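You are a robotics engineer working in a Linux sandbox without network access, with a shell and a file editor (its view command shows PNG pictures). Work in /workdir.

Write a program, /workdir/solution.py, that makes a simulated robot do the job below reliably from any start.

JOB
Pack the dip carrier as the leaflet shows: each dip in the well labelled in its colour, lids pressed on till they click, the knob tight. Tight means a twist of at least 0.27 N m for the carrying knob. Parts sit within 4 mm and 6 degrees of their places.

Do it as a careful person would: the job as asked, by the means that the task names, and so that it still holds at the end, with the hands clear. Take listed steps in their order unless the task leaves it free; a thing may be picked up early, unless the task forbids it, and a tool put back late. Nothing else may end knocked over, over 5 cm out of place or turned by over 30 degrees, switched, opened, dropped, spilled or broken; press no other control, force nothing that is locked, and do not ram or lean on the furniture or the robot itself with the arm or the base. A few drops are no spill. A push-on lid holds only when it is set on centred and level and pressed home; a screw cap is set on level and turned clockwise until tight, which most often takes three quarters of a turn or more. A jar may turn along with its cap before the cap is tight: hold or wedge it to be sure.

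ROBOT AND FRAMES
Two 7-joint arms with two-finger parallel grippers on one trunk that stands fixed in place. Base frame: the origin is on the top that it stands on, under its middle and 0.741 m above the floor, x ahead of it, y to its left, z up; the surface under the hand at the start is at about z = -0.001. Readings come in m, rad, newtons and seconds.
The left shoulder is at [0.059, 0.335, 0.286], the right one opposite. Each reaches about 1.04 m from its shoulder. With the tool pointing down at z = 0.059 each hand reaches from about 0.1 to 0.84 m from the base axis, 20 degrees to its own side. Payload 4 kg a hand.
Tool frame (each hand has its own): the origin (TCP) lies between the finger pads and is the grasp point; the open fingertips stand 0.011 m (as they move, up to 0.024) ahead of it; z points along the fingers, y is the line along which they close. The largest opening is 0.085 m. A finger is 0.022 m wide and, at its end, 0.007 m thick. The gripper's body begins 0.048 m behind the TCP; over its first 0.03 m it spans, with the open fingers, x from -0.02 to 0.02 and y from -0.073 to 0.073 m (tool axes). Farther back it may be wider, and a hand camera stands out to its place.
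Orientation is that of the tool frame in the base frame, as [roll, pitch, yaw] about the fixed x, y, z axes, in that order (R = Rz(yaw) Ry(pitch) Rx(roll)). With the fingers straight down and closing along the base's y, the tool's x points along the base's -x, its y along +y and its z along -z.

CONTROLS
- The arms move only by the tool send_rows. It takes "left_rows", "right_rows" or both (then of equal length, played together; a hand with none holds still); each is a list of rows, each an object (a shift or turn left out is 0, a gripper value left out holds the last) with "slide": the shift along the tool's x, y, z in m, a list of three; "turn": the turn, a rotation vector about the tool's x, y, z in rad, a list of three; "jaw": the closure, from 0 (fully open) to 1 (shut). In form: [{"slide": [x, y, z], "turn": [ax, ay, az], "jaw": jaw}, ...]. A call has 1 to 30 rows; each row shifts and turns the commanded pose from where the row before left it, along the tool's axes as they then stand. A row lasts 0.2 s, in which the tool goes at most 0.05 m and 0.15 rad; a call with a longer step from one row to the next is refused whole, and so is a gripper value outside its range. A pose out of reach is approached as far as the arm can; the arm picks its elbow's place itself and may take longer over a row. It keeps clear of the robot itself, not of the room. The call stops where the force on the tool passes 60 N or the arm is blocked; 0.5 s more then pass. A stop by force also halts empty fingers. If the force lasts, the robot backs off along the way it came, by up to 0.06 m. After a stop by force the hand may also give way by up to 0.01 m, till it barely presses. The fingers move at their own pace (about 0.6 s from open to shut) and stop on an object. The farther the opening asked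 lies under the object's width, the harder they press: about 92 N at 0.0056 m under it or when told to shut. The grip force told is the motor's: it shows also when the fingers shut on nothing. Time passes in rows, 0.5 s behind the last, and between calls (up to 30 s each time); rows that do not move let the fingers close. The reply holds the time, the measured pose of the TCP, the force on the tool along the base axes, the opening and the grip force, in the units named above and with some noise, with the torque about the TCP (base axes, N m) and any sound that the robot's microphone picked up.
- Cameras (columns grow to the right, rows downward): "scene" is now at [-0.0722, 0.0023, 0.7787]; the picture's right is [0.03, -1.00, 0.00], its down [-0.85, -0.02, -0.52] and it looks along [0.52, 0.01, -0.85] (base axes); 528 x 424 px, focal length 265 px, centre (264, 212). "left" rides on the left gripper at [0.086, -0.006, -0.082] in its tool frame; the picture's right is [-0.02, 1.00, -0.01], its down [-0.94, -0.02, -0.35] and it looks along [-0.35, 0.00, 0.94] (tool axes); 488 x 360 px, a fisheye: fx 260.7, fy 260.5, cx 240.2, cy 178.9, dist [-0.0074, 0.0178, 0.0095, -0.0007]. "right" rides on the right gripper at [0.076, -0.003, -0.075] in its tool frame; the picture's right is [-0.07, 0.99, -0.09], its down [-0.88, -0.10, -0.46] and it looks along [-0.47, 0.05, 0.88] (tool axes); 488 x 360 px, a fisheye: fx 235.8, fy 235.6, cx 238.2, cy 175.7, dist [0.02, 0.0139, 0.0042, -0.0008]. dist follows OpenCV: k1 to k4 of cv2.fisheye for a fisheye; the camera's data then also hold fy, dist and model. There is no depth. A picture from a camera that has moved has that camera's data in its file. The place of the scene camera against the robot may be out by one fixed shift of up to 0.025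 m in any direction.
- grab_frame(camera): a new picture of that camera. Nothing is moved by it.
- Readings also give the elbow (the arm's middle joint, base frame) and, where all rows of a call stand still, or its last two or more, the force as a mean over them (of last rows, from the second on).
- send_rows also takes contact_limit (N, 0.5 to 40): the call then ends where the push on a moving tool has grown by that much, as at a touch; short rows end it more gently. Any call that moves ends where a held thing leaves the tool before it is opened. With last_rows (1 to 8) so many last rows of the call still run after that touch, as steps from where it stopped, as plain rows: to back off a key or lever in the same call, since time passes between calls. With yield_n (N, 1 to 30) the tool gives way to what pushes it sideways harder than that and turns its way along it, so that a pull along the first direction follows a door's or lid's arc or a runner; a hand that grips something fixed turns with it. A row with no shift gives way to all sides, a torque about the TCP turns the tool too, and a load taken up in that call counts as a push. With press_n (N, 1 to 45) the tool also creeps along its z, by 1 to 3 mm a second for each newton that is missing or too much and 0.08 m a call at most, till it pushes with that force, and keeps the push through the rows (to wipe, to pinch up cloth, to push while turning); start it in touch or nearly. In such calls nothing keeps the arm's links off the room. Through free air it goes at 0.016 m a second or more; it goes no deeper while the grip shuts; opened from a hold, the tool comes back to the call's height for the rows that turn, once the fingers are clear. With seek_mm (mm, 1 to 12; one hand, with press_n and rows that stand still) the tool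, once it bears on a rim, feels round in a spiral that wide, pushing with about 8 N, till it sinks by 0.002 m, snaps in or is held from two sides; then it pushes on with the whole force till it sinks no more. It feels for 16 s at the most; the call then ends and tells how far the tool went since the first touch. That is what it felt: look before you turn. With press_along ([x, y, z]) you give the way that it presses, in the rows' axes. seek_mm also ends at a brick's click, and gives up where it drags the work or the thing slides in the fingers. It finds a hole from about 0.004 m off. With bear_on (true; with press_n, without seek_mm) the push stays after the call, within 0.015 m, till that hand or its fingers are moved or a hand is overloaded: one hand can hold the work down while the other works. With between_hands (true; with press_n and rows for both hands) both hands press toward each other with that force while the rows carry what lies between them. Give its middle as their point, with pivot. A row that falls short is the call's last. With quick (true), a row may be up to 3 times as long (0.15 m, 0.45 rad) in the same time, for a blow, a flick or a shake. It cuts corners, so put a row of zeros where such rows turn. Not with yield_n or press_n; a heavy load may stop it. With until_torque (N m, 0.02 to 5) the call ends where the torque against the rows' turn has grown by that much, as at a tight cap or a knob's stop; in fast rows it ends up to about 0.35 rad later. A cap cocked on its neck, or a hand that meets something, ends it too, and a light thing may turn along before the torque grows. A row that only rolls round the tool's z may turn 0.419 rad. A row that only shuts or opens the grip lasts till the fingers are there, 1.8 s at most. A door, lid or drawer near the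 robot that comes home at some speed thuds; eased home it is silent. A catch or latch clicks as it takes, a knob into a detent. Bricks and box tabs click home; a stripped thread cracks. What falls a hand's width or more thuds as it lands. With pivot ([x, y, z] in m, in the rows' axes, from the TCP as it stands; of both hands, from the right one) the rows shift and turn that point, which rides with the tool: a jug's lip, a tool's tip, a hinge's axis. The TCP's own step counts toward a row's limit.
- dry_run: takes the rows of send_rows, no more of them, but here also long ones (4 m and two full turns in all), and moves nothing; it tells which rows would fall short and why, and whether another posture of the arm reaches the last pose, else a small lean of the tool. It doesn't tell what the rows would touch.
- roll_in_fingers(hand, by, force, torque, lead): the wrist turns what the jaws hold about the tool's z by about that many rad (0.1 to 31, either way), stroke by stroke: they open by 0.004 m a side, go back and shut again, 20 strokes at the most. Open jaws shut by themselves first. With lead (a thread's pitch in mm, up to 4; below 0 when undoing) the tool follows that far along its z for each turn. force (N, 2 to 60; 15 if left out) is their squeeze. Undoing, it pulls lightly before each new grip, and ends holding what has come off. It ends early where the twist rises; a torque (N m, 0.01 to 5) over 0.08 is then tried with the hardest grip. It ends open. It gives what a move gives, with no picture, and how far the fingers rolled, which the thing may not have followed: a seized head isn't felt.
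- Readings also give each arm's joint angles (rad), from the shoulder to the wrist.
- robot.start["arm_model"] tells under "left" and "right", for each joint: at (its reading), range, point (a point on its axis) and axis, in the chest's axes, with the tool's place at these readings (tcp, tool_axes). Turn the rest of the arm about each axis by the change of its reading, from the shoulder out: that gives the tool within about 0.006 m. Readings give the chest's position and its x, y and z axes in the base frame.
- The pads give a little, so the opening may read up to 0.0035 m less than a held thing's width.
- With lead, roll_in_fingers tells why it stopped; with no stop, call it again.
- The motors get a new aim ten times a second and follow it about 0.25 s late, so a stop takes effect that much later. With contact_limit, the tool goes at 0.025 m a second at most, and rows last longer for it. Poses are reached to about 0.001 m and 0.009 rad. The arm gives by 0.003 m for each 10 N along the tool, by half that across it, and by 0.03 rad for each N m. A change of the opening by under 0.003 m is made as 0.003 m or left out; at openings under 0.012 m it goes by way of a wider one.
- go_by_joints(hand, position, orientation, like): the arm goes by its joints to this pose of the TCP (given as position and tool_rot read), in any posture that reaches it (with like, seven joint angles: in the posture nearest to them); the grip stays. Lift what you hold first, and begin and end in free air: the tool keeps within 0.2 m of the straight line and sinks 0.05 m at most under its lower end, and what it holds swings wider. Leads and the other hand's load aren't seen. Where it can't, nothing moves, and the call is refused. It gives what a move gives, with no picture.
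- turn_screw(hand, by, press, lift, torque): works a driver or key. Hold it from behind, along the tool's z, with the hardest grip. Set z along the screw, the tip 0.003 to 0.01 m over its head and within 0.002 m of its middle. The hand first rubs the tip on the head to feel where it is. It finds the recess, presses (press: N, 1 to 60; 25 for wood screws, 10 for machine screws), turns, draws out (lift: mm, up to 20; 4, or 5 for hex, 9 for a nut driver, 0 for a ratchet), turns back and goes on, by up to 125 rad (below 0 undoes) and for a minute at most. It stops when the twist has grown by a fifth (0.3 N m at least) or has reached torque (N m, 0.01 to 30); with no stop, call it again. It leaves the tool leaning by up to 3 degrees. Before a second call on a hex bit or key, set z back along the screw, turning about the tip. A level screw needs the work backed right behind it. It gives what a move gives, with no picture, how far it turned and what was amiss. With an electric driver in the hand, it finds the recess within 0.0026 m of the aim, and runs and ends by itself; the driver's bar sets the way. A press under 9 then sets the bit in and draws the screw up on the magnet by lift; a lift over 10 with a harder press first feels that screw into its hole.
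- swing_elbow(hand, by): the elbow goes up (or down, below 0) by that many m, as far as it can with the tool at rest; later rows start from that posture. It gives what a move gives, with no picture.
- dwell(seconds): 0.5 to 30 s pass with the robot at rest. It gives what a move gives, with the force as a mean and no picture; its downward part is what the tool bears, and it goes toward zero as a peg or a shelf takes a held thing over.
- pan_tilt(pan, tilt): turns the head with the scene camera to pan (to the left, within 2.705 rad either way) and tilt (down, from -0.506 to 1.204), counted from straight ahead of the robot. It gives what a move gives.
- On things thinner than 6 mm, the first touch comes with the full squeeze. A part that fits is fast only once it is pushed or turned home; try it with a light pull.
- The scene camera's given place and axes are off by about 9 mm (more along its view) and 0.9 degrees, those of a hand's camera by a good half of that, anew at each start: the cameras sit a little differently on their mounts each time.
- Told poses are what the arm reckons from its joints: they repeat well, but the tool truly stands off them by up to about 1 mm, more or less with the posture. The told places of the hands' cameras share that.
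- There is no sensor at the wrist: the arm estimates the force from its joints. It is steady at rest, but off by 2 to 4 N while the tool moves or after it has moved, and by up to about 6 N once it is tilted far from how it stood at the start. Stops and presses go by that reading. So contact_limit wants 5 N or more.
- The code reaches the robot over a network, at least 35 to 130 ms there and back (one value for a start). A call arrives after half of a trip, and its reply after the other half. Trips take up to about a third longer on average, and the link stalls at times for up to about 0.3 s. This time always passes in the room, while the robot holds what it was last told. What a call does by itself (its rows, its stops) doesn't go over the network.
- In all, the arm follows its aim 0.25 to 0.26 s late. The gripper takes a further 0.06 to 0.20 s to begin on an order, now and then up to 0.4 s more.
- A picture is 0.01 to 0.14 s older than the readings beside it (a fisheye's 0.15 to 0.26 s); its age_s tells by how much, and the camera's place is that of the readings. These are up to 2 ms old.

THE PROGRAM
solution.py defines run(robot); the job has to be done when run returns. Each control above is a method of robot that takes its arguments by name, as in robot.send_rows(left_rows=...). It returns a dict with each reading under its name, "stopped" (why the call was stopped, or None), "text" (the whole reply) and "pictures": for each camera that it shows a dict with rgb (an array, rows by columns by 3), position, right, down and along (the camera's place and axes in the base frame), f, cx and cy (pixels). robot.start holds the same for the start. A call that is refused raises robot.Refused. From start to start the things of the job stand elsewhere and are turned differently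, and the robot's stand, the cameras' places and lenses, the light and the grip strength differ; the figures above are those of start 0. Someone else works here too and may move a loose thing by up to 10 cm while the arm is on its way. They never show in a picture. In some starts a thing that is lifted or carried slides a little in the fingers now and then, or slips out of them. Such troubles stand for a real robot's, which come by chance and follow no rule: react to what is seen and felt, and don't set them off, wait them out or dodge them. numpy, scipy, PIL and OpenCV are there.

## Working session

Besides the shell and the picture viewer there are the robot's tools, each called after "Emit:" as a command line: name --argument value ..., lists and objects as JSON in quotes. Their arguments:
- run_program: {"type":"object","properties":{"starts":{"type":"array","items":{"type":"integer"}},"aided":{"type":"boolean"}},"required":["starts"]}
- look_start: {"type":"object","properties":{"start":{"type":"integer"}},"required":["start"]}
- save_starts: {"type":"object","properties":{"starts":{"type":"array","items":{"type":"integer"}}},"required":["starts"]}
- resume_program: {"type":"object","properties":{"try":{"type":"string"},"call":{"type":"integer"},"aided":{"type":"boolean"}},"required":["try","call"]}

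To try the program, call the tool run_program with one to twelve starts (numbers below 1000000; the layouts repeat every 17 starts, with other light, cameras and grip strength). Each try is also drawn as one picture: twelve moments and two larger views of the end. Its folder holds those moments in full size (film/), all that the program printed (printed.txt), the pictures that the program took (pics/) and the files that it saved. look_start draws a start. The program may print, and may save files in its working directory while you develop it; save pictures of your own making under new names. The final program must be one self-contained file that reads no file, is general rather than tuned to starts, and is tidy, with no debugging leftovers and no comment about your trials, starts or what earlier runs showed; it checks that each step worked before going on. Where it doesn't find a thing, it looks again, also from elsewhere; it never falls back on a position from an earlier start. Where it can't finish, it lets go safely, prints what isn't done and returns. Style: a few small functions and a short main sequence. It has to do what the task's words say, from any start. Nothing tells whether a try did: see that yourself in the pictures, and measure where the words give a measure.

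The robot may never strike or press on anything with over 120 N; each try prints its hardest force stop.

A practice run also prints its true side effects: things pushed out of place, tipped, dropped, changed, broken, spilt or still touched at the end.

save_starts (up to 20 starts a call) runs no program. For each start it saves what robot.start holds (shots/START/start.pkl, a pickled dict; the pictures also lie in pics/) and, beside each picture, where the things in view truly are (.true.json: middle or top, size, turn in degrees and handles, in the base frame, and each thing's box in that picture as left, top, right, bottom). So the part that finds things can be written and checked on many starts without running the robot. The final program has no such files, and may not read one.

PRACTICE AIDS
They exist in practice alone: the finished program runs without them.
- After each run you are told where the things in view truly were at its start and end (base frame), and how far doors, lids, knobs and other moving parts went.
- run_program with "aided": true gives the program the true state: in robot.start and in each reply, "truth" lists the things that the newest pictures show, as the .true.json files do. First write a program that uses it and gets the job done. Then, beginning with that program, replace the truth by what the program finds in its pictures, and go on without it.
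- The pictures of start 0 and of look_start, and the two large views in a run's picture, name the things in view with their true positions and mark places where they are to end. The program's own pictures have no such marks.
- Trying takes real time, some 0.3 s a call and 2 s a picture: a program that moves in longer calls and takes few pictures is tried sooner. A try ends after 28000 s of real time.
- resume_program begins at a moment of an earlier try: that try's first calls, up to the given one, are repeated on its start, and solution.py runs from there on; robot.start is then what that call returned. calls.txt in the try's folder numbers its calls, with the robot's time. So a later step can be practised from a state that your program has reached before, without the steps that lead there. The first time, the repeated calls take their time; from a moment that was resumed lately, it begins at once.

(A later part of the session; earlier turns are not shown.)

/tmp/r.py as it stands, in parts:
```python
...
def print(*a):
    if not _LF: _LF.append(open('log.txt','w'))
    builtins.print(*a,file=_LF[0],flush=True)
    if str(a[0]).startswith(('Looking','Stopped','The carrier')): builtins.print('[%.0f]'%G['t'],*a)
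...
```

Emit:
run_program --starts '[1000,1001,1002,1003,1004,1005,1006,1007,1008,1009,1010,1011]'

```text
start 1000: the program ran to its end; ended at 1189 s after 781 calls; force stops 0; side effects: none; picture: runs/044_start1000/film.png
truly, at the start (base frame, m): dip carrier middle [0.386, 0.044, 0.032], turned -76.0 degrees; barbecue dip middle [0.251, 0.408, 0.023], turned 62.0 degrees; garlic dip middle [0.347, 0.393, 0.023], turned -57.0 degrees; chili dip middle [0.369, 0.233, 0.023], turned -65.0 degrees; mustard dip middle [0.3, 0.232, 0.023], turned -19.0 degrees; herb dip middle [0.43, 0.396, 0.023], turned 27.0 degrees; curry dip middle [0.344, 0.307, 0.023], turned -142.0 degrees; keeper disc middle [0.451, 0.264, 0.013], turned 2.0 degrees; dip lid middle [0.318, -0.141, 0.01], turned -30.0 degrees; dip lid middle [0.298, -0.227, 0.01], turned -131.0 degrees; dip lid middle [0.562, -0.214, 0.007], turned 165.0 degrees; dip lid middle [0.433, -0.135, 0.01], turned -35.0 degrees; dip lid middle [0.335, -0.319, 0.01], turned -145.0 degrees; dip lid middle [0.467, -0.291, 0.01], turned 30.0 degrees; carrying knob middle [0.505, -0.151, 0.025], turned 81.0 degrees; dip leaflet middle [0.636, 0.069, 0.128], turned -85.0 degrees
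truly, at the end (base frame, m): dip carrier middle [0.292, 0.079, 0.032], turned -79.0 degrees; barbecue dip middle [0.226, 0.066, 0.018], turned -70.0 degrees; garlic dip middle [0.271, 0.015, 0.018], turned -121.0 degrees; chili dip middle [0.337, 0.028, 0.018], turned -90.0 degrees; mustard dip middle [0.359, 0.092, 0.018], turned -43.0 degrees; herb dip middle [0.314, 0.143, 0.018], turned 41.0 degrees; curry dip middle [0.248, 0.13, 0.018], turned 179.0 degrees; keeper disc middle [0.293, 0.079, 0.047], turned -54.0 degrees; dip lid middle [0.226, 0.066, 0.034], turned 11.0 degrees; dip lid middle [0.248, 0.13, 0.034], turned -96.0 degrees; dip lid middle [0.314, 0.143, 0.034], turned -74.0 degrees; dip lid middle [0.271, 0.015, 0.034], turned -69.0 degrees; dip lid middle [0.359, 0.092, 0.034], turned -64.0 degrees; dip lid middle [0.337, 0.028, 0.034], turned 73.0 degrees; carrying knob middle [0.292, 0.079, 0.074], turned -67.0 degrees; dip lid board middle [0.413, -0.212, 0.0], turned -87.0 degrees
The carrier is packed and its knob is tight.

start 1001: the program ran to its end; ended at 1045 s after 613 calls; force stops 0; side effects: none; picture: runs/044_start1001/film.png
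truly, at the start (base frame, m): dip carrier middle [0.396, -0.022, 0.037], turned -84.0 degrees; barbecue dip middle [0.243, 0.388, 0.026], turned -87.0 degrees; garlic dip middle [0.357, 0.194, 0.026], turned 179.0 degrees; chili dip middle [0.277, 0.189, 0.026], turned 33.0 degrees; mustard dip middle [0.248, 0.273, 0.026], turned -137.0 degrees; herb dip middle [0.325, 0.288, 0.026], turned 69.0 degrees; curry dip middle [0.407, 0.376, 0.026], turned -94.0 degrees; keeper disc middle [0.453, 0.218, 0.016], turned 53.0 degrees; dip lid middle [0.313, -0.205, 0.013], turned 144.0 degrees; dip lid middle [0.292, -0.296, 0.013], turned -156.0 degrees; dip lid middle [0.284, -0.414, 0.009], turned -177.0 degrees; dip lid middle [0.444, -0.203, 0.013], turned 34.0 degrees; dip lid middle [0.453, -0.297, 0.013], turned 147.0 degrees; dip lid middle [0.463, -0.415, 0.01], turned -120.0 degrees; carrying knob middle [0.532, -0.246, 0.028], turned -162.0 degrees; dip lid board middle [0.413, -0.285, 0.002], turned -87.0 degrees
truly, at the end (base frame, m): dip carrier middle [0.397, -0.021, 0.037], turned -84.0 degrees; barbecue dip middle [0.321, -0.029, 0.022], turned -132.0 degrees; garlic dip middle [0.367, -0.09, 0.022], turned 142.0 degrees; chili dip middle [0.441, -0.083, 0.022], turned 25.0 degrees; mustard dip middle [0.47, -0.014, 0.022], turned -174.0 degrees; herb dip middle [0.427, 0.046, 0.022], turned 85.0 degrees; curry dip middle [0.352, 0.038, 0.022], turned -147.0 degrees; keeper disc middle [0.398, -0.02, 0.054], turned 61.0 degrees; dip lid middle [0.367, -0.09, 0.04], turned 122.0 degrees; dip lid middle [0.321, -0.029, 0.04], turned -51.0 degrees; dip lid middle [0.352, 0.038, 0.04], turned -170.0 degrees; dip lid middle [0.47, -0.014, 0.04],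 turned 86.0 degrees; dip lid middle [0.441, -0.083, 0.04], turned 147.0 degrees; dip lid middle [0.427, 0.046, 0.04], turned -43.0 degrees; carrying knob middle [0.397, -0.021, 0.083], turned -130.0 degrees; dip leaflet middle [0.636, 0.004, 0.13], turned -87.0 degrees
The carrier is packed and its knob is tight.

start 1002: the program ran to its end; ended at 1211 s after 751 calls; force stops 0; side effects: none; picture: runs/044_start1002/film.png
truly, at the start (base frame, m): dip carrier middle [0.328, -0.062, 0.035], turned 5.0 degrees; barbecue dip middle [0.473, 0.304, 0.026], turned -158.0 degrees; garlic dip middle [0.326, 0.158, 0.026], turned 23.0 degrees; chili dip middle [0.265, 0.156, 0.026], turned -171.0 degrees; mustard dip middle [0.284, 0.255, 0.026], turned -21.0 degrees; herb dip middle [0.3, 0.339, 0.027], turned -68.0 degrees; curry dip middle [0.346, 0.34, 0.026], turned 167.0 degrees; keeper disc middle [0.438, 0.149, 0.017], turned -134.0 degrees; dip lid middle [0.405, -0.279, 0.014], turned 152.0 degrees; dip lid middle [0.198, -0.299, 0.014], turned 96.0 degrees; dip lid middle [0.197, -0.433, 0.011], turned -175.0 degrees; dip lid middle [0.329, -0.226, 0.014], turned -3.0 degrees; dip lid middle [0.37, -0.459, 0.011], turned -145.0 degrees; dip lid middle [0.29, -0.458, 0.01], turned -8.0 degrees; carrying knob middle [0.378, -0.395, 0.028], turned 168.0 degrees; dip leaflet middle [0.59, -0.078, 0.132], turned -97.0 degrees
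truly, at the end (base frame, m): dip carrier middle [0.33, -0.061, 0.035], turned 5.0 degrees; barbecue dip middle [0.335, -0.128, 0.022], turned 150.0 degrees; garlic dip middle [0.389, -0.09, 0.022], turned 45.0 degrees; chili dip middle [0.384, -0.024, 0.022], turned 143.0 degrees; mustard dip middle [0.324, 0.004, 0.022], turned -81.0 degrees; herb dip middle [0.269, -0.034, 0.022], turned -129.0 degrees; curry dip middle [0.276, -0.099, 0.022], turned 147.0 degrees; keeper disc middle [0.331, -0.061, 0.05], turned -128.0 degrees; dip lid middle [0.389, -0.09, 0.037], turned 114.0 degrees; dip lid middle [0.324, 0.004, 0.037], turned 103.0 degrees; dip lid middle [0.384, -0.024, 0.037], turned 44.0 degrees; dip lid middle [0.335, -0.128, 0.037], turned -10.0 degrees; dip lid middle [0.276, -0.099, 0.037], turned 68.0 degrees; dip lid middle [0.269, -0.034, 0.037], turned 148.0 degrees; carrying knob middle [0.33, -0.061, 0.076], turned -94.0 degrees; dip leaflet middle [0.59, -0.078, 0.132], turned -97.0 degrees
Looking again, since the dip is not seen on its seat.
Looking again, since stopped in row 4 (left hand): the held thing left the tool; the commanded pose is now the measured one.
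The carrier is packed and its knob is tight.

start 1003: the program ran to its end; ended at 1106 s after 662 calls; force stops 0; side effects: none; picture: runs/044_start1003/film.png
truly, at the start (base frame, m): dip carrier middle [0.399, 0.029, 0.037], turned -76.0 degrees; barbecue dip middle [0.463, 0.404, 0.027], turned -31.0 degrees; garlic dip middle [0.249, 0.428, 0.027], turned 35.0 degrees; chili dip middle [0.338, 0.223, 0.027], turned -10.0 degrees; mustard dip middle [0.315, 0.33, 0.027], turned -86.0 degrees; herb dip middle [0.328, 0.419, 0.027], turned 71.0 degrees; curry dip middle [0.271, 0.237, 0.027], turned -93.0 degrees; keeper disc middle [0.454, 0.304, 0.018], turned 101.0 degrees; dip lid middle [0.251, -0.155, 0.012], turned 115.0 degrees; dip lid middle [0.303, -0.263, 0.015], turned -95.0 degrees; dip lid middle [0.297, -0.391, 0.013], turned 23.0 degrees; dip lid middle [0.342, -0.171, 0.015], turned -65.0 degrees; dip lid middle [0.461, -0.18, 0.015], turned -150.0 degrees; dip lid middle [0.441, -0.27, 0.015], turned 88.0 degrees; carrying knob middle [0.501, -0.305, 0.029], turned 67.0 degrees; dip lid board middle [0.399, -0.252, 0.004], turned -81.0 degrees
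truly, at the end (base frame, m): dip carrier middle [0.402, 0.032, 0.037], turned -76.0 degrees; barbecue dip middle [0.333, 0.013, 0.023], turned -76.0 degrees; garlic dip middle [0.383, -0.038, 0.023], turned -34.0 degrees; chili dip middle [0.451, -0.021, 0.023], turned -32.0 degrees; mustard dip middle [0.47, 0.049, 0.023], turned -71.0 degrees; herb dip middle [0.42, 0.099, 0.023], turned 4.0 degrees; curry dip middle [0.351, 0.082, 0.023], turned -118.0 degrees; keeper disc middle [0.401, 0.032, 0.053], turned 63.0 degrees; dip lid middle [0.42, 0.099, 0.04], turned -11.0 degrees; dip lid middle [0.351, 0.082, 0.04], turned -49.0 degrees; dip lid middle [0.47, 0.049, 0.04], turned -155.0 degrees; dip lid middle [0.383, -0.038, 0.04], turned -87.0 degrees; dip lid middle [0.451, -0.021, 0.04], turned -143.0 degrees; dip lid middle [0.333, 0.013, 0.04], turned 162.0 degrees; carrying knob middle [0.402, 0.032, 0.081], turned 107.0 degrees; dip leaflet middle [0.639, 0.053, 0.132], turned -89.0 degrees
The carrier is packed and its knob is tight.

start 1004: the program ran to its end; ended at 994 s after 629 calls; force stops 0; side effects: none; picture: runs/044_start1004/film.png
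truly, at the start (base frame, m): dip carrier middle [0.413, 0.116, 0.029], turned -109.0 degrees; barbecue dip middle [0.536, 0.465, 0.02], turned -132.0 degrees; garlic dip middle [0.328, 0.47, 0.02], turned -82.0 degrees; chili dip middle [0.344, 0.298, 0.02], turned 71.0 degrees; mustard dip middle [0.398, 0.274, 0.02], turned -147.0 degrees; herb dip middle [0.349, 0.386, 0.02], turned -165.0 degrees; curry dip middle [0.436, 0.438, 0.02], turned 149.0 degrees; keeper disc middle [0.53, 0.317, 0.01], turned 170.0 degrees; dip lid middle [0.293, -0.093, 0.008], turned 78.0 degrees; dip lid middle [0.494, -0.26, 0.008], turned 22.0 degrees; dip lid middle [0.298, -0.222, 0.008], turned -157.0 degrees; dip lid middle [0.403, -0.082, 0.008], turned -137.0 degrees; dip lid middle [0.414, -0.18, 0.008], turned 122.0 degrees; dip lid middle [0.363, -0.249, 0.008], turned 21.0 degrees; carrying knob middle [0.484, -0.187, 0.022], turned -102.0 degrees; dip lid board middle [0.401, -0.187, -0.002], turned -95.0 degrees
truly, at the end (base frame, m): dip carrier middle [0.413, 0.115, 0.029], turned -109.0 degrees; barbecue dip middle [0.349, 0.138, 0.016], turned 175.0 degrees; garlic dip middle [0.362, 0.071, 0.016], turned -125.0 degrees; chili dip middle [0.427, 0.048, 0.016], turned 42.0 degrees; mustard dip middle [0.478, 0.094, 0.016], turned -147.0 degrees; herb dip middle [0.465, 0.16, 0.016], turned 98.0 degrees; curry dip middle [0.4, 0.182, 0.016], turned 88.0 degrees; keeper disc middle [0.413, 0.116, 0.045], turned 88.0 degrees; dip lid middle [0.362, 0.071, 0.032], turned 88.0 degrees; dip lid middle [0.465, 0.16, 0.032], turned 97.0 degrees; dip lid middle [0.4, 0.182, 0.032], turned -157.0 degrees; dip lid middle [0.427, 0.048, 0.032], turned -92.0 degrees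; dip lid middle [0.349, 0.138, 0.032], turned 174.0 degrees; dip lid middle [0.478, 0.094, 0.032], turned 59.0 degrees; carrying knob middle [0.413, 0.115, 0.071], turned 111.0 degrees; dip leaflet middle [0.663, 0.066, 0.126], turned -95.0 degrees
The carrier is packed and its knob is tight.

start 1005: the program ran to its end; ended at 1269 s after 717 calls; force stops 0; side effects: none; picture: runs/044_start1005/film.png
truly, at the start (base frame, m): dip carrier middle [0.262, 0.026, 0.038], turned -81.0 degrees; barbecue dip middle [0.154, 0.281, 0.026], turned 153.0 degrees; garlic dip middle [0.24, 0.308, 0.026], turned 89.0 degrees; chili dip middle [0.268, 0.233, 0.026], turned 83.0 degrees; mustard dip middle [0.182, 0.237, 0.026], turned 26.0 degrees; herb dip middle [0.178, 0.362, 0.026], turned -44.0 degrees; curry dip middle [0.387, 0.386, 0.026], turned -102.0 degrees; keeper disc middle [0.363, 0.257, 0.015], turned 23.0 degrees; dip lid middle [0.213, -0.18, 0.012], turned 132.0 degrees; dip lid middle [0.214, -0.253, 0.012], turned -11.0 degrees; dip lid middle [0.173, -0.359, 0.009], turned 34.0 degrees; dip lid middle [0.329, -0.168, 0.012], turned 23.0 degrees; dip lid middle [0.287, -0.233, 0.012], turned -14.0 degrees; dip lid middle [0.302, -0.373, 0.012], turned -139.0 degrees; carrying knob middle [0.375, -0.257, 0.028], turned 35.0 degrees; dip leaflet middle [0.533, 0.03, 0.13], turned -88.0 degrees
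truly, at the end (base frame, m): dip carrier middle [0.263, 0.026, 0.038], turned -81.0 degrees; barbecue dip middle [0.186, 0.014, 0.023], turned 86.0 degrees; garlic dip middle [0.236, -0.045, 0.023], turned -23.0 degrees; chili dip middle [0.311, -0.033, 0.023], turned 60.0 degrees; mustard dip middle [0.338, 0.037, 0.023], turned 3.0 degrees; herb dip middle [0.29, 0.099, 0.023], turned -58.0 degrees; curry dip middle [0.215, 0.086, 0.023], turned 153.0 degrees; keeper disc middle [0.263, 0.027, 0.056], turned -36.0 degrees; dip lid middle [0.338, 0.037, 0.041], turned 155.0 degrees; dip lid middle [0.215, 0.086, 0.041], turned 27.0 degrees; dip lid middle [0.29, 0.099, 0.041], turned 166.0 degrees; dip lid middle [0.311, -0.033, 0.041], turned 67.0 degrees; dip lid middle [0.236, -0.045, 0.041], turned 151.0 degrees; dip lid middle [0.186, 0.014, 0.041], turned -4.0 degrees; carrying knob middle [0.263, 0.026, 0.086], turned 139.0 degrees; dip leaflet middle [0.533, 0.03, 0.13], turned -88.0 degrees
Looking again, since the fingers closed on no keeper disc.
The carrier is packed and its knob is tight.

start 1006: the program ran to its end; ended at 1132 s after 678 calls; force stops 0; side effects: none; picture: runs/044_start1006/film.png
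truly, at the start (base frame, m): dip carrier middle [0.347, 0.028, 0.029], turned -86.0 degrees; barbecue dip middle [0.196, 0.415, 0.018], turned 4.0 degrees; garlic dip middle [0.415, 0.388, 0.018], turned 89.0 degrees; chili dip middle [0.254, 0.239, 0.018], turned 54.0 degrees; mustard dip middle [0.2, 0.301, 0.018], turned 146.0 degrees; herb dip middle [0.321, 0.223, 0.018], turned 103.0 degrees; curry dip middle [0.31, 0.317, 0.018], turned -47.0 degrees; keeper disc middle [0.408, 0.264, 0.008], turned -127.0 degrees; dip lid middle [0.48, -0.305, 0.005], turned 138.0 degrees; dip lid middle [0.461, -0.198, 0.005], turned 110.0 degrees; dip lid middle [0.29, -0.385, 0.005], turned 15.0 degrees; dip lid middle [0.367, -0.201, 0.005], turned 16.0 degrees; dip lid middle [0.337, -0.299, 0.005], turned -45.0 degrees; dip lid middle [0.437, -0.372, 0.005], turned -7.0 degrees; carrying knob middle [0.257, -0.223, 0.02], turned 139.0 degrees; dip lid board middle [0.386, -0.269, -0.005], turned -83.0 degrees
truly, at the end (base frame, m): dip carrier middle [0.348, 0.028, 0.029], turned -86.0 degrees; barbecue dip middle [0.277, 0.022, 0.014], turned -132.0 degrees; garlic dip middle [0.318, -0.037, 0.015], turned 13.0 degrees; chili dip middle [0.389, -0.031, 0.014], turned 39.0 degrees; mustard dip middle [0.42, 0.033, 0.014], turned 92.0 degrees; herb dip middle [0.38, 0.092, 0.014], turned 66.0 degrees; curry dip middle [0.309, 0.088, 0.014], turned -86.0 degrees; keeper disc middle [0.348, 0.028, 0.045], turned -120.0 degrees; dip lid middle [0.42, 0.033, 0.031], turned -154.0 degrees; dip lid middle [0.309, 0.088, 0.031], turned 125.0 degrees; dip lid middle [0.277, 0.022, 0.031], turned 142.0 degrees; dip lid middle [0.38, 0.092, 0.031], turned -14.0 degrees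; dip lid middle [0.318, -0.037, 0.033], turned -50.0 degrees; dip lid middle [0.389, -0.031, 0.031], turned 45.0 degrees; carrying knob middle [0.348, 0.028, 0.073], turned 144.0 degrees; dip leaflet middle [0.609, 0.051, 0.123], turned -84.0 degrees
Looking again, since the fingers closed on no dip.
The carrier is packed and its knob is tight.

start 1007: the program ran to its end; ended at 1199 s after 698 calls; force stops 0; side effects: none; picture: runs/044_start1007/film.png
truly, at the start (base frame, m): dip carrier middle [0.384, 0.032, 0.031], turned 103.0 degrees; barbecue dip middle [0.232, 0.414, 0.015], turned 51.0 degrees; garlic dip middle [0.412, 0.356, 0.019], turned -66.0 degrees; chili dip middle [0.253, 0.211, 0.019], turned 88.0 degrees; mustard dip middle [0.23, 0.319, 0.019], turned -37.0 degrees; herb dip middle [0.363, 0.213, 0.019], turned -111.0 degrees; curry dip middle [0.345, 0.439, 0.01], turned 119.0 degrees; keeper disc middle [0.455, 0.266, 0.009], turned 104.0 degrees; dip lid middle [0.397, -0.384, 0.003], turned -96.0 degrees; dip lid middle [0.287, -0.28, 0.006], turned -105.0 degrees; dip lid middle [0.293, -0.362, 0.006], turned -108.0 degrees; dip lid middle [0.371, -0.198, 0.006], turned -156.0 degrees; dip lid middle [0.506, -0.313, 0.006], turned -174.0 degrees; dip lid middle [0.376, -0.298, 0.006], turned 62.0 degrees; carrying knob middle [0.455, -0.204, 0.021], turned 28.0 degrees; dip pot board middle [0.359, 0.3, -0.004], turned -83.0 degrees
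truly, at the end (base frame, m): dip carrier middle [0.39, 0.037, 0.031], turned 103.0 degrees; barbecue dip middle [0.461, 0.053, 0.016], turned -89.0 degrees; garlic dip middle [0.409, 0.107, 0.016], turned -120.0 degrees; chili dip middle [0.339, 0.09, 0.016], turned 88.0 degrees; mustard dip middle [0.318, 0.019, 0.016], turned -123.0 degrees; herb dip middle [0.369, -0.035, 0.016], turned 149.0 degrees; curry dip middle [0.439, -0.017, 0.016], turned 52.0 degrees; keeper disc middle [0.391, 0.037, 0.047], turned 111.0 degrees; dip lid middle [0.339, 0.09, 0.033], turned 10.0 degrees; dip lid middle [0.409, 0.107, 0.033], turned -121.0 degrees; dip lid middle [0.318, 0.019, 0.033], turned 12.0 degrees; dip lid middle [0.439, -0.017, 0.033], turned -148.0 degrees; dip lid middle [0.461, 0.053, 0.033], turned -91.0 degrees; dip lid middle [0.369, -0.035, 0.033], turned 63.0 degrees; carrying knob middle [0.39, 0.037, 0.076], turned 26.0 degrees; dip leaflet middle [0.628, 0.056, 0.124], turned -84.0 degrees
Looking again, since the dip is not where it was.
The carrier is packed and its knob is tight.

start 1008: the program ran to its end; ended at 1154 s after 689 calls; force stops 0; side effects: none; picture: runs/044_start1008/film.png
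truly, at the start (base frame, m): dip carrier middle [0.415, 0.02, 0.033], turned -89.0 degrees; barbecue dip middle [0.426, 0.191, 0.02], turned -68.0 degrees; garlic dip middle [0.324, 0.424, 0.015], turned 26.0 degrees; chili dip middle [0.418, 0.336, 0.02], turned 157.0 degrees; mustard dip middle [0.35, 0.228, 0.02], turned 35.0 degrees; herb dip middle [0.338, 0.297, 0.02], turned 65.0 degrees; curry dip middle [0.498, 0.341, 0.02], turned 49.0 degrees; keeper disc middle [0.53, 0.216, 0.01], turned 164.0 degrees; dip lid middle [0.285, -0.166, 0.005], turned 35.0 degrees; dip lid middle [0.317, -0.267, 0.007], turned -75.0 degrees; dip lid middle [0.254, -0.346, 0.003], turned -19.0 degrees; dip lid middle [0.409, -0.202, 0.007], turned 155.0 degrees; dip lid middle [0.452, -0.29, 0.007], turned 154.0 degrees; dip lid middle [0.544, -0.266, 0.005], turned 54.0 degrees; carrying knob middle [0.473, -0.412, 0.013], turned 168.0 degrees; dip pot board middle [0.457, 0.287, -0.003], turned -96.0 degrees
truly, at the end (base frame, m): dip carrier middle [0.415, 0.02, 0.033], turned -89.0 degrees; barbecue dip middle [0.338, 0.018, 0.018], turned -91.0 degrees; garlic dip middle [0.378, -0.046, 0.018], turned -12.0 degrees; chili dip middle [0.456, -0.045, 0.018], turned 111.0 degrees; mustard dip middle [0.491, 0.02, 0.018], turned 58.0 degrees; herb dip middle [0.453, 0.087, 0.018], turned 109.0 degrees; curry dip middle [0.375, 0.085, 0.018], turned -19.0 degrees; keeper disc middle [0.415, 0.02, 0.05], turned -98.0 degrees; dip lid middle [0.375, 0.085, 0.036], turned 85.0 degrees; dip lid middle [0.338, 0.018, 0.036], turned 30.0 degrees; dip lid middle [0.491, 0.02, 0.036], turned 48.0 degrees; dip lid middle [0.378, -0.046, 0.036], turned 133.0 degrees; dip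 lid middle [0.456, -0.045, 0.036], turned 155.0 degrees; dip lid middle [0.453, 0.087, 0.036], turned 15.0 degrees; carrying knob middle [0.415, 0.02, 0.08], turned 36.0 degrees; dip leaflet middle [0.673, -0.013, 0.125], turned -95.0 degrees
Looking again, since the lid is not where it was.
Looking again, since right hand out of reach, approached as far as the arm can: row 2 (row 2: joint 4 at its end (1 is at the shoulder); short by 0.007 m and 0.105 rad).
The carrier is packed and its knob is tight.

start 1009: the program ran to its end; ended at 1008 s after 618 calls; force stops 0; side effects: none; picture: runs/044_start1009/film.png
truly, at the start (base frame, m): dip carrier middle [0.402, -0.029, 0.029], turned 102.0 degrees; barbecue dip middle [0.354, 0.236, 0.019], turned -70.0 degrees; garlic dip middle [0.371, 0.16, 0.019], turned -100.0 degrees; chili dip middle [0.312, 0.175, 0.019], turned 79.0 degrees; mustard dip middle [0.509, 0.291, 0.019], turned 122.0 degrees; herb dip middle [0.371, 0.322, 0.019], turned -77.0 degrees; curry dip middle [0.317, 0.292, 0.019], turned 49.0 degrees; keeper disc middle [0.475, 0.189, 0.01], turned -110.0 degrees; dip lid middle [0.273, -0.285, 0.003], turned 129.0 degrees; dip lid middle [0.535, -0.401, 0.007], turned -102.0 degrees; dip lid middle [0.335, -0.395, 0.007], turned 129.0 degrees; dip lid middle [0.382, -0.25, 0.007], turned -71.0 degrees; dip lid middle [0.403, -0.357, 0.007], turned -165.0 degrees; dip lid middle [0.438, -0.435, 0.007], turned 20.0 degrees; carrying knob middle [0.524, -0.274, 0.021], turned -72.0 degrees; dip lid board middle [0.427, -0.333, -0.003], turned -82.0 degrees
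truly, at the end (base frame, m): dip carrier middle [0.404, -0.028, 0.029], turned 102.0 degrees; barbecue dip middle [0.47, -0.014, 0.015], turned -84.0 degrees; garlic dip middle [0.425, 0.036, 0.015], turned -145.0 degrees; chili dip middle [0.357, 0.024, 0.015], turned 27.0 degrees; mustard dip middle [0.337, -0.042, 0.015], turned 54.0 degrees; herb dip middle [0.383, -0.093, 0.015], turned -130.0 degrees; curry dip middle [0.45, -0.079, 0.015], turned 34.0 degrees; keeper disc middle [0.404, -0.028, 0.045], turned -150.0 degrees; dip lid middle [0.425, 0.036, 0.031], turned 114.0 degrees; dip lid middle [0.45, -0.079, 0.031], turned -65.0 degrees; dip lid middle [0.357, 0.024, 0.031], turned -153.0 degrees; dip lid middle [0.47, -0.014, 0.031], turned -6.0 degrees; dip lid middle [0.383, -0.093, 0.031], turned -166.0 degrees; dip lid middle [0.337, -0.042, 0.031], turned 118.0 degrees; carrying knob middle [0.404, -0.028, 0.071], turned -73.0 degrees; dip leaflet middle [0.651, -0.038, 0.125], turned -88.0 degrees
The carrier is packed and its knob is tight.

start 1010: the program ran to its end; ended at 1078 s after 648 calls; force stops 0; side effects: none; picture: runs/044_start1010/film.png
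truly, at the start (base frame, m): dip carrier middle [0.419, 0.105, 0.031], turned -88.0 degrees; barbecue dip middle [0.378, 0.293, 0.021], turned 143.0 degrees; garlic dip middle [0.378, 0.393, 0.021], turned -99.0 degrees; chili dip middle [0.317, 0.293, 0.021], turned -50.0 degrees; mustard dip middle [0.524, 0.476, 0.021], turned -179.0 degrees; herb dip middle [0.304, 0.436, 0.021], turned 80.0 degrees; curry dip middle [0.444, 0.469, 0.021], turned -10.0 degrees; keeper disc middle [0.52, 0.325, 0.012], turned 136.0 degrees; dip lid middle [0.284, -0.099, 0.006], turned 141.0 degrees; dip lid middle [0.417, -0.294, 0.009], turned -44.0 degrees; dip lid middle [0.49, -0.251, 0.009], turned -12.0 degrees; dip lid middle [0.401, -0.109, 0.009], turned -93.0 degrees; dip lid middle [0.339, -0.304, 0.009], turned 154.0 degrees; dip lid middle [0.503, -0.089, 0.009], turned -18.0 degrees; carrying knob middle [0.445, -0.181, 0.023], turned 43.0 degrees; dip lid board middle [0.434, -0.193, -0.001], turned -89.0 degrees
truly, at the end (base frame, m): dip carrier middle [0.423, 0.109, 0.031], turned -90.0 degrees; barbecue dip middle [0.353, 0.108, 0.017], turned 96.0 degrees; garlic dip middle [0.387, 0.047, 0.017], turned -174.0 degrees; chili dip middle [0.457, 0.049, 0.017], turned -74.0 degrees; mustard dip middle [0.492, 0.108, 0.017], turned 134.0 degrees; herb dip middle [0.458, 0.169, 0.017], turned -5.0 degrees; curry dip middle [0.388, 0.169, 0.017], turned -103.0 degrees; keeper disc middle [0.423, 0.109, 0.047], turned -120.0 degrees; dip lid middle [0.458, 0.169, 0.033], turned 133.0 degrees; dip lid middle [0.353, 0.108, 0.033], turned 21.0 degrees; dip lid middle [0.492, 0.108, 0.033], turned 68.0 degrees; dip lid middle [0.388, 0.169, 0.033], turned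 -109.0 degrees; dip lid middle [0.387, 0.047, 0.033], turned 137.0 degrees; dip lid middle [0.457, 0.049, 0.033], turned 40.0 degrees; carrying knob middle [0.423, 0.109, 0.074], turned 12.0 degrees; dip leaflet middle [0.666, 0.088, 0.126], turned -89.0 degrees
Looking again, since the dip is not where it was.
The carrier is packed and its knob is tight.

start 1011: the program ran to its end; ended at 1021 s after 627 calls; force stops 0; side effects: none; picture: runs/044_start1011/film.png
truly, at the start (base frame, m): dip carrier middle [0.413, 0.044, 0.036], turned -70.0 degrees; barbecue dip middle [0.29, 0.313, 0.027], turned 103.0 degrees; garlic dip middle [0.358, 0.413, 0.027], turned -107.0 degrees; chili dip middle [0.39, 0.301, 0.027], turned -112.0 degrees; mustard dip middle [0.451, 0.402, 0.027], turned -60.0 degrees; herb dip middle [0.38, 0.23, 0.027], turned 38.0 degrees; curry dip middle [0.301, 0.227, 0.027], turned 8.0 degrees; keeper disc middle [0.484, 0.291, 0.017], turned 11.0 degrees; dip lid middle [0.52, -0.21, 0.014], turned -161.0 degrees; dip lid middle [0.558, -0.304, 0.014], turned 1.0 degrees; dip lid middle [0.339, -0.324, 0.014], turned 50.0 degrees; dip lid middle [0.454, -0.148, 0.014], turned -101.0 degrees; dip lid middle [0.411, -0.29, 0.014], turned 148.0 degrees; dip lid middle [0.318, -0.193, 0.014], turned 30.0 degrees; carrying knob middle [0.516, -0.134, 0.029], turned 34.0 degrees; dip pot board middle [0.409, 0.316, 0.004], turned -85.0 degrees
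truly, at the end (base frame, m): dip carrier middle [0.419, 0.048, 0.036], turned -71.0 degrees; barbecue dip middle [0.353, 0.024, 0.022], turned 133.0 degrees; garlic dip middle [0.406, -0.021, 0.022], turned -169.0 degrees; chili dip middle [0.47, 0.002, 0.022], turned -147.0 degrees; mustard dip middle [0.483, 0.07, 0.022], turned -97.0 degrees; herb dip middle [0.431, 0.115, 0.022], turned 37.0 degrees; curry dip middle [0.365, 0.092, 0.022], turned -5.0 degrees; keeper disc middle [0.419, 0.047, 0.052], turned 24.0 degrees; dip lid middle [0.47, 0.002, 0.038], turned -166.0 degrees; dip lid middle [0.431, 0.115, 0.038], turned 8.0 degrees; dip lid middle [0.353, 0.024, 0.038], turned 146.0 degrees; dip lid middle [0.365, 0.092, 0.038], turned -58.0 degrees; dip lid middle [0.483, 0.07, 0.038], turned -126.0 degrees; dip lid middle [0.406, -0.021, 0.038], turned 7.0 degrees; carrying knob middle [0.419, 0.048, 0.079], turned -147.0 degrees; dip leaflet middle [0.674, 0.065, 0.132], turned -85.0 degrees
The carrier is packed and its knob is tight.
```

```bash
cd /workdir; cp solution.py dev/solution_v1.py; ls runs/044_start1006 runs/044_start1006/film; ls runs/044_start1006/pics | wc -l; ls runs/044_start1006/pics | tail -5; head -5 runs/044_start1006/calls.txt; cat runs/044_start1006/printed.txt
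```

```text
runs/044_start1006:
calls.txt
film
film.png
pics
printed.txt
solution.py

runs/044_start1006/film:
00_0s.png
01_39s.png
02_76s.png
03_131s.png
04_187s.png
05_267s.png
06_375s.png
07_519s.png
08_678s.png
09_839s.png
10_982s.png
11_1132s.png
206
631_left.png
733_left.json
733_left.png
735_left.json
735_left.png
1 2.0 s go_by_joints
2 4.6 s send_rows
3 7.3 s send_rows
4 8.7 s send_rows
5 10.9 s go_by_joints
Looking again, since the fingers closed on no dip.
The carrier is packed and its knob is tight.
```

View /workdir/runs/044_start1006/film.png

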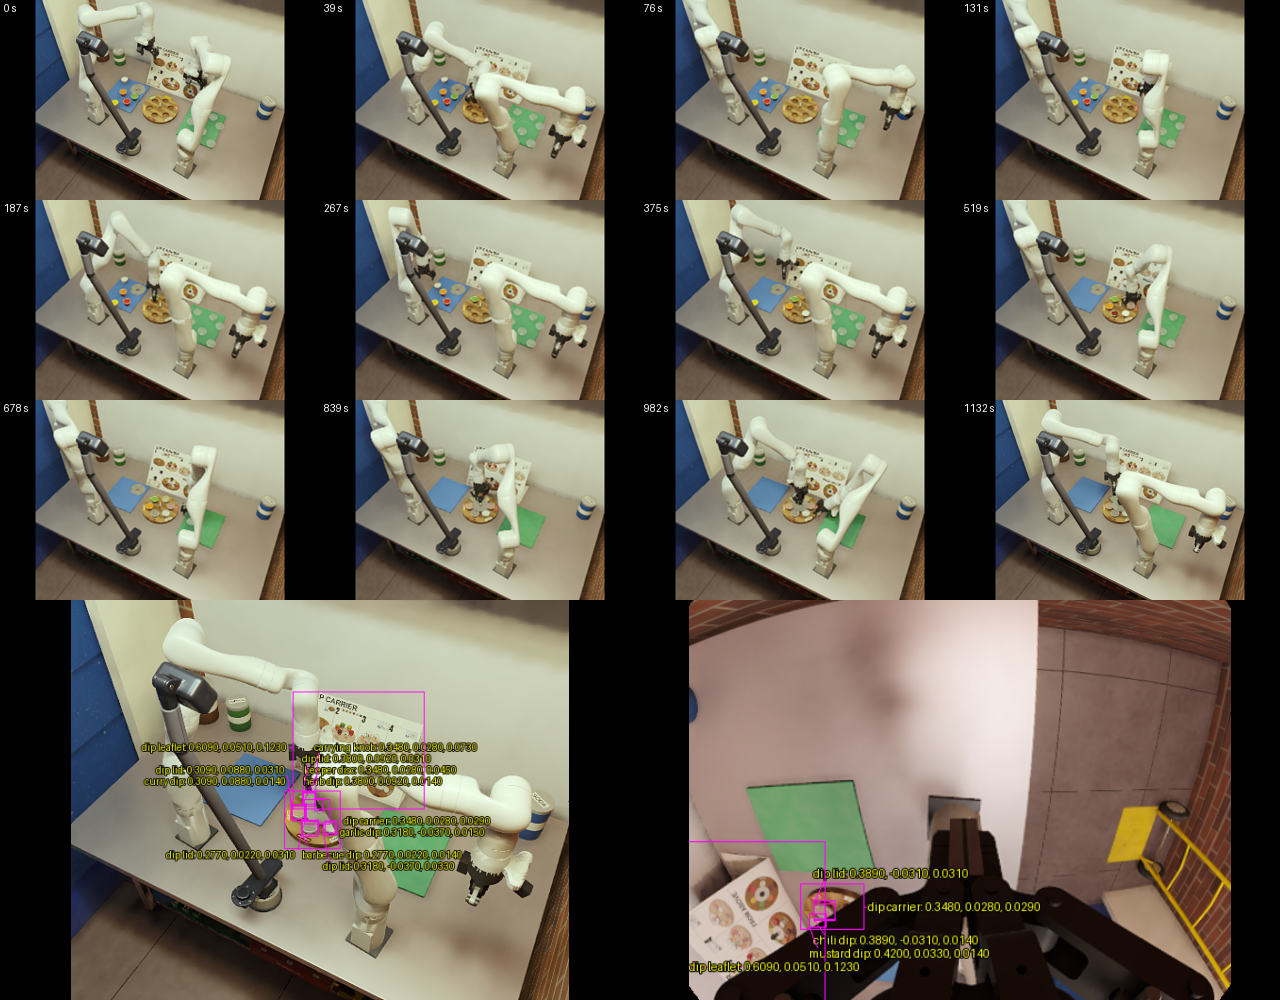

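```bash
cd /workdir && cat runs/044_start1006/pics/735_left.json; echo; ls runs/044_start1006/pics/*.png | xargs -n1 basename | tr '\n' ' '; python3 - <<'EOF'
import cv2,numpy as np
a=[cv2.imread(f'/workdir/runs/044_start1006/pics/{n}_left.png') for n in (733,735)]
cv2.imwrite('/workdir/pics/e1006.png',cv2.resize(np.hstack(a),None,fx=2,fy=2,interpolation=cv2.INTER_CUBIC))
EOF
```

```text
{"position": [0.3308, -0.0402, 0.2615], "right": [-0.8428, -0.5382, 0.0025], "down": [-0.4893, 0.768, 0.4131], "along": [-0.2242, 0.3469, -0.9107], "f": 245.6, "cx": 240.5, "cy": 190.0, "fy": 245.5, "dist": [0.034, 0.021, 0.0058, -0.0007], "model": "fisheye", "age_s": 0.204}
000_left.png 000_right.png 000_scene.png 011_left.png 012_right.png 019_left.png 023_left.png 027_left.png 030_left.png 034_left.png 039_left.png 042_left.png 057_right.png 061_right.png 066_right.png 071_right.png 074_right.png 079_right.png 082_right.png 085_right.png 088_right.png 091_right.png 094_right.png 102_left.png 104_left.png 108_left.png 110_left.png 113_left.png 115_left.png 117_left.png 127_left.png 137_left.png 141_left.png 143_left.png 145_left.png 179_left.png 184_left.png 186_left.png 189_left.png 191_left.png 194_left.png 196_left.png 198_left.png 209_left.png 218_left.png 222_left.png 224_left.png 226_left.png 236_left.png 245_left.png 248_left.png 250_left.png 252_left.png 267_left.png 276_left.png 281_left.png 286_left.png 290_left.png 302_left.png 312_left.png 317_left.png 322_left.png 324_left.png 334_left.png 344_left.png 353_right.png 355_right.png 357_right.png 367_right.png 388_right.png 390_right.png 392_right.png 402_right.png 419_right.png 421_right.png 423_right.png 433_right.png 452_right.png 454_right.png 456_right.png 467_right.png 486_right.png 488_right.png 491_right.png 501_right.png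 521_right.png 523_right.png 525_right.png 535_right.png 554_left.png 556_left.png 558_left.png 567_left.png 577_left.png 583_right.png 586_right.png 588_right.png 597_right.png 612_left.png 614_left.png 631_left.png 733_left.png 735_left.png 
```

View /workdir/pics/e1006.png

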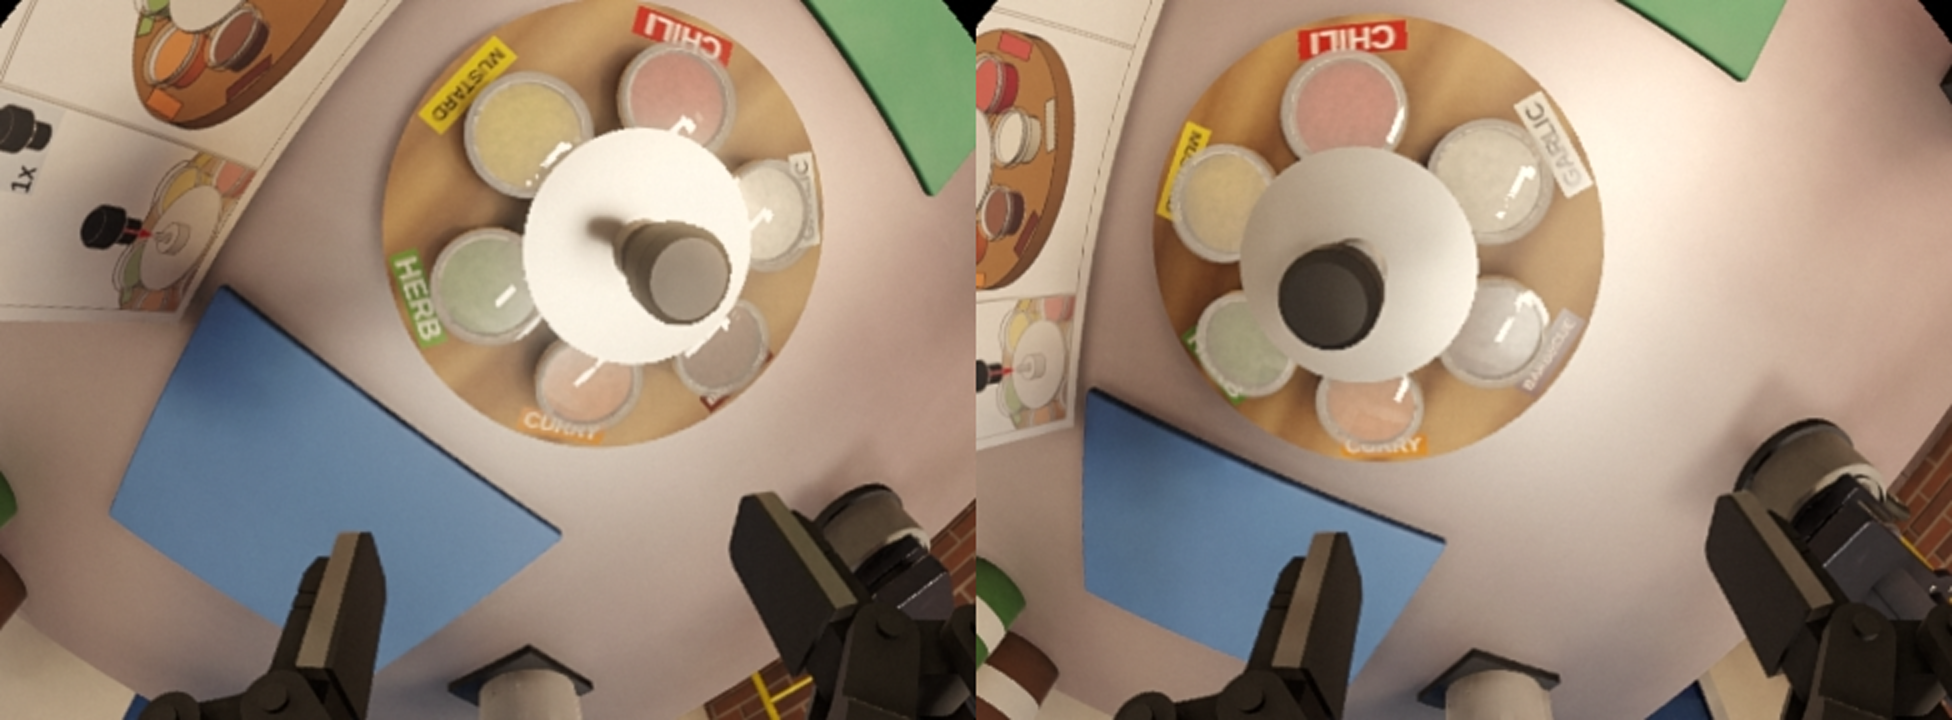

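```bash
cd /workdir && cat > dev/probe.py <<'EOF'
def run(robot):
    seen = {}
    for cam in ("scene", "left", "right"):
        for t in robot.grab_frame(camera=cam).get("truth") or []:
            seen[t["name"], tuple(t["centre"])] = t
    for t in seen.values():
        if "board" not in t["name"] and "leaflet" not in t["name"]:
            print({k: v for k, v in t.items() if k not in ("box", "boxes")})
EOF
cp dev/probe.py solution.py; grep -n grab_frame runs/044_start1006/calls.txt | sed -n 60,100p | tr '\n' ';'
```

```text
283:283 446.6 s grab_frame;293:293 460.0 s grab_frame;302:302 472.1 s grab_frame;310:310 492.5 s grab_frame;312:312 494.7 s grab_frame;314:314 498.0 s grab_frame;324:324 510.7 s grab_frame;344:344 538.7 s grab_frame;346:346 541.5 s grab_frame;348:348 544.5 s grab_frame;357:357 556.1 s grab_frame;373:373 578.4 s grab_frame;375:375 580.6 s grab_frame;377:377 583.7 s grab_frame;387:387 596.7 s grab_frame;405:405 624.5 s grab_frame;407:407 627.7 s grab_frame;409:409 631.2 s grab_frame;419:419 645.9 s grab_frame;438:438 672.9 s grab_frame;440:440 675.3 s grab_frame;442:442 678.5 s grab_frame;452:452 691.2 s grab_frame;471:471 719.1 s grab_frame;473:473 721.4 s grab_frame;475:475 725.0 s grab_frame;485:485 738.3 s grab_frame;503:503 770.3 s grab_frame;505:505 772.7 s grab_frame;507:507 776.5 s grab_frame;516:516 788.5 s grab_frame;525:525 800.9 s grab_frame;531:531 816.5 s grab_frame;534:534 822.4 s grab_frame;536:536 825.1 s grab_frame;545:545 836.8 s grab_frame;559:559 862.1 s grab_frame;561:561 864.0 s grab_frame;577:577 903.8 s grab_frame;675:675 1128.3 s grab_frame;677:677 1130.0 s grab_frame;
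```

Emit:
resume_program --try "044_start1006" --call 677 --aided true

```text
start 1006: the program ran to its end; ended at 1131 s after 3 calls; force stops 0; side effects: none; picture: runs/045_start1006/film.png
truly, at the start (base frame, m): dip carrier middle [0.347, 0.028, 0.029], turned -86.0 degrees; barbecue dip middle [0.196, 0.415, 0.018], turned 4.0 degrees; garlic dip middle [0.415, 0.388, 0.018], turned 89.0 degrees; chili dip middle [0.254, 0.239, 0.018], turned 54.0 degrees; mustard dip middle [0.2, 0.301, 0.018], turned 146.0 degrees; herb dip middle [0.321, 0.223, 0.018], turned 103.0 degrees; curry dip middle [0.31, 0.317, 0.018], turned -47.0 degrees; keeper disc middle [0.408, 0.264, 0.008], turned -127.0 degrees; dip lid middle [0.48, -0.305, 0.005], turned 138.0 degrees; dip lid middle [0.461, -0.198, 0.005], turned 110.0 degrees; dip lid middle [0.29, -0.385, 0.005], turned 15.0 degrees; dip lid middle [0.367, -0.201, 0.005], turned 16.0 degrees; dip lid middle [0.337, -0.299, 0.005], turned -45.0 degrees; dip lid middle [0.437, -0.372, 0.005], turned -7.0 degrees; carrying knob middle [0.257, -0.223, 0.02], turned 139.0 degrees; dip lid board middle [0.386, -0.269, -0.005], turned -83.0 degrees
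truly, at the end (base frame, m): dip carrier middle [0.348, 0.028, 0.029], turned -86.0 degrees; barbecue dip middle [0.277, 0.022, 0.014], turned -132.0 degrees; garlic dip middle [0.318, -0.037, 0.015], turned 13.0 degrees; chili dip middle [0.389, -0.031, 0.014], turned 39.0 degrees; mustard dip middle [0.42, 0.033, 0.014], turned 92.0 degrees; herb dip middle [0.38, 0.092, 0.014], turned 66.0 degrees; curry dip middle [0.309, 0.088, 0.014], turned -86.0 degrees; keeper disc middle [0.348, 0.028, 0.045], turned -120.0 degrees; dip lid middle [0.42, 0.033, 0.031], turned -154.0 degrees; dip lid middle [0.309, 0.088, 0.031], turned 125.0 degrees; dip lid middle [0.277, 0.022, 0.031], turned 142.0 degrees; dip lid middle [0.38, 0.092, 0.031], turned -14.0 degrees; dip lid middle [0.318, -0.037, 0.033], turned -50.0 degrees; dip lid middle [0.389, -0.031, 0.031], turned 45.0 degrees; carrying knob middle [0.348, 0.028, 0.073], turned 144.0 degrees; dip leaflet middle [0.609, 0.051, 0.123], turned -84.0 degrees
{'name': 'dip carrier', 'centre': [0.348, 0.028, 0.029], 'size': [0.244, 0.244, 0.077], 'yaw': -86.0, 'tilt': 0, 'foot_top_z': [-0.009, 0.067]}
{'name': 'barbecue dip', 'centre': [0.277, 0.022, 0.014], 'size': [0.05, 0.05, 0.036], 'yaw': -132.0, 'tilt': 0, 'foot_top_z': [-0.003, 0.032]}
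{'name': 'garlic dip', 'centre': [0.318, -0.037, 0.015], 'size': [0.05, 0.05, 0.036], 'yaw': 13.0, 'tilt': 0, 'foot_top_z': [-0.004, 0.033]}
{'name': 'chili dip', 'centre': [0.389, -0.031, 0.014], 'size': [0.05, 0.05, 0.036], 'yaw': 39.0, 'tilt': 0, 'foot_top_z': [-0.003, 0.032]}
{'name': 'mustard dip', 'centre': [0.42, 0.033, 0.014], 'size': [0.05, 0.05, 0.036], 'yaw': 92.0, 'tilt': 0, 'foot_top_z': [-0.003, 0.032]}
{'name': 'herb dip', 'centre': [0.38, 0.092, 0.014], 'size': [0.05, 0.05, 0.036], 'yaw': 66.0, 'tilt': 0, 'foot_top_z': [-0.003, 0.032]}
{'name': 'curry dip', 'centre': [0.309, 0.088, 0.014], 'size': [0.05, 0.05, 0.036], 'yaw': -86.0, 'tilt': 0, 'foot_top_z': [-0.003, 0.032]}
{'name': 'keeper disc', 'centre': [0.348, 0.028, 0.045], 'size': [0.11, 0.11, 0.016], 'yaw': -120.0, 'tilt': 0, 'foot_top_z': [0.037, 0.053]}
{'name': 'dip lid', 'centre': [0.42, 0.033, 0.031], 'size': [0.056, 0.056, 0.01], 'yaw': -154.0, 'tilt': 0, 'foot_top_z': [0.026, 0.036]}
{'name': 'dip lid', 'centre': [0.309, 0.088, 0.031], 'size': [0.056, 0.056, 0.01], 'yaw': 125.0, 'tilt': 0, 'foot_top_z': [0.026, 0.036]}
{'name': 'dip lid', 'centre': [0.277, 0.022, 0.031], 'size': [0.056, 0.056, 0.01], 'yaw': 142.0, 'tilt': 0, 'foot_top_z': [0.026, 0.036]}
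{'name': 'dip lid', 'centre': [0.38, 0.092, 0.031], 'size': [0.056, 0.056, 0.01], 'yaw': -14.0, 'tilt': 0, 'foot_top_z': [0.026, 0.036]}
{'name': 'dip lid', 'centre': [0.318, -0.037, 0.033], 'size': [0.056, 0.056, 0.01], 'yaw': -50.0, 'tilt': 1, 'foot_top_z': [0.027, 0.039]}
{'name': 'dip lid', 'centre': [0.389, -0.031, 0.031], 'size': [0.056, 0.056, 0.01], 'yaw': 45.0, 'tilt': 0, 'foot_top_z': [0.026, 0.036]}
{'name': 'carrying knob', 'centre': [0.348, 0.028, 0.073], 'size': [0.038, 0.038, 0.04], 'yaw': 144.0, 'tilt': 0, 'foot_top_z': [0.053, 0.093]}
```

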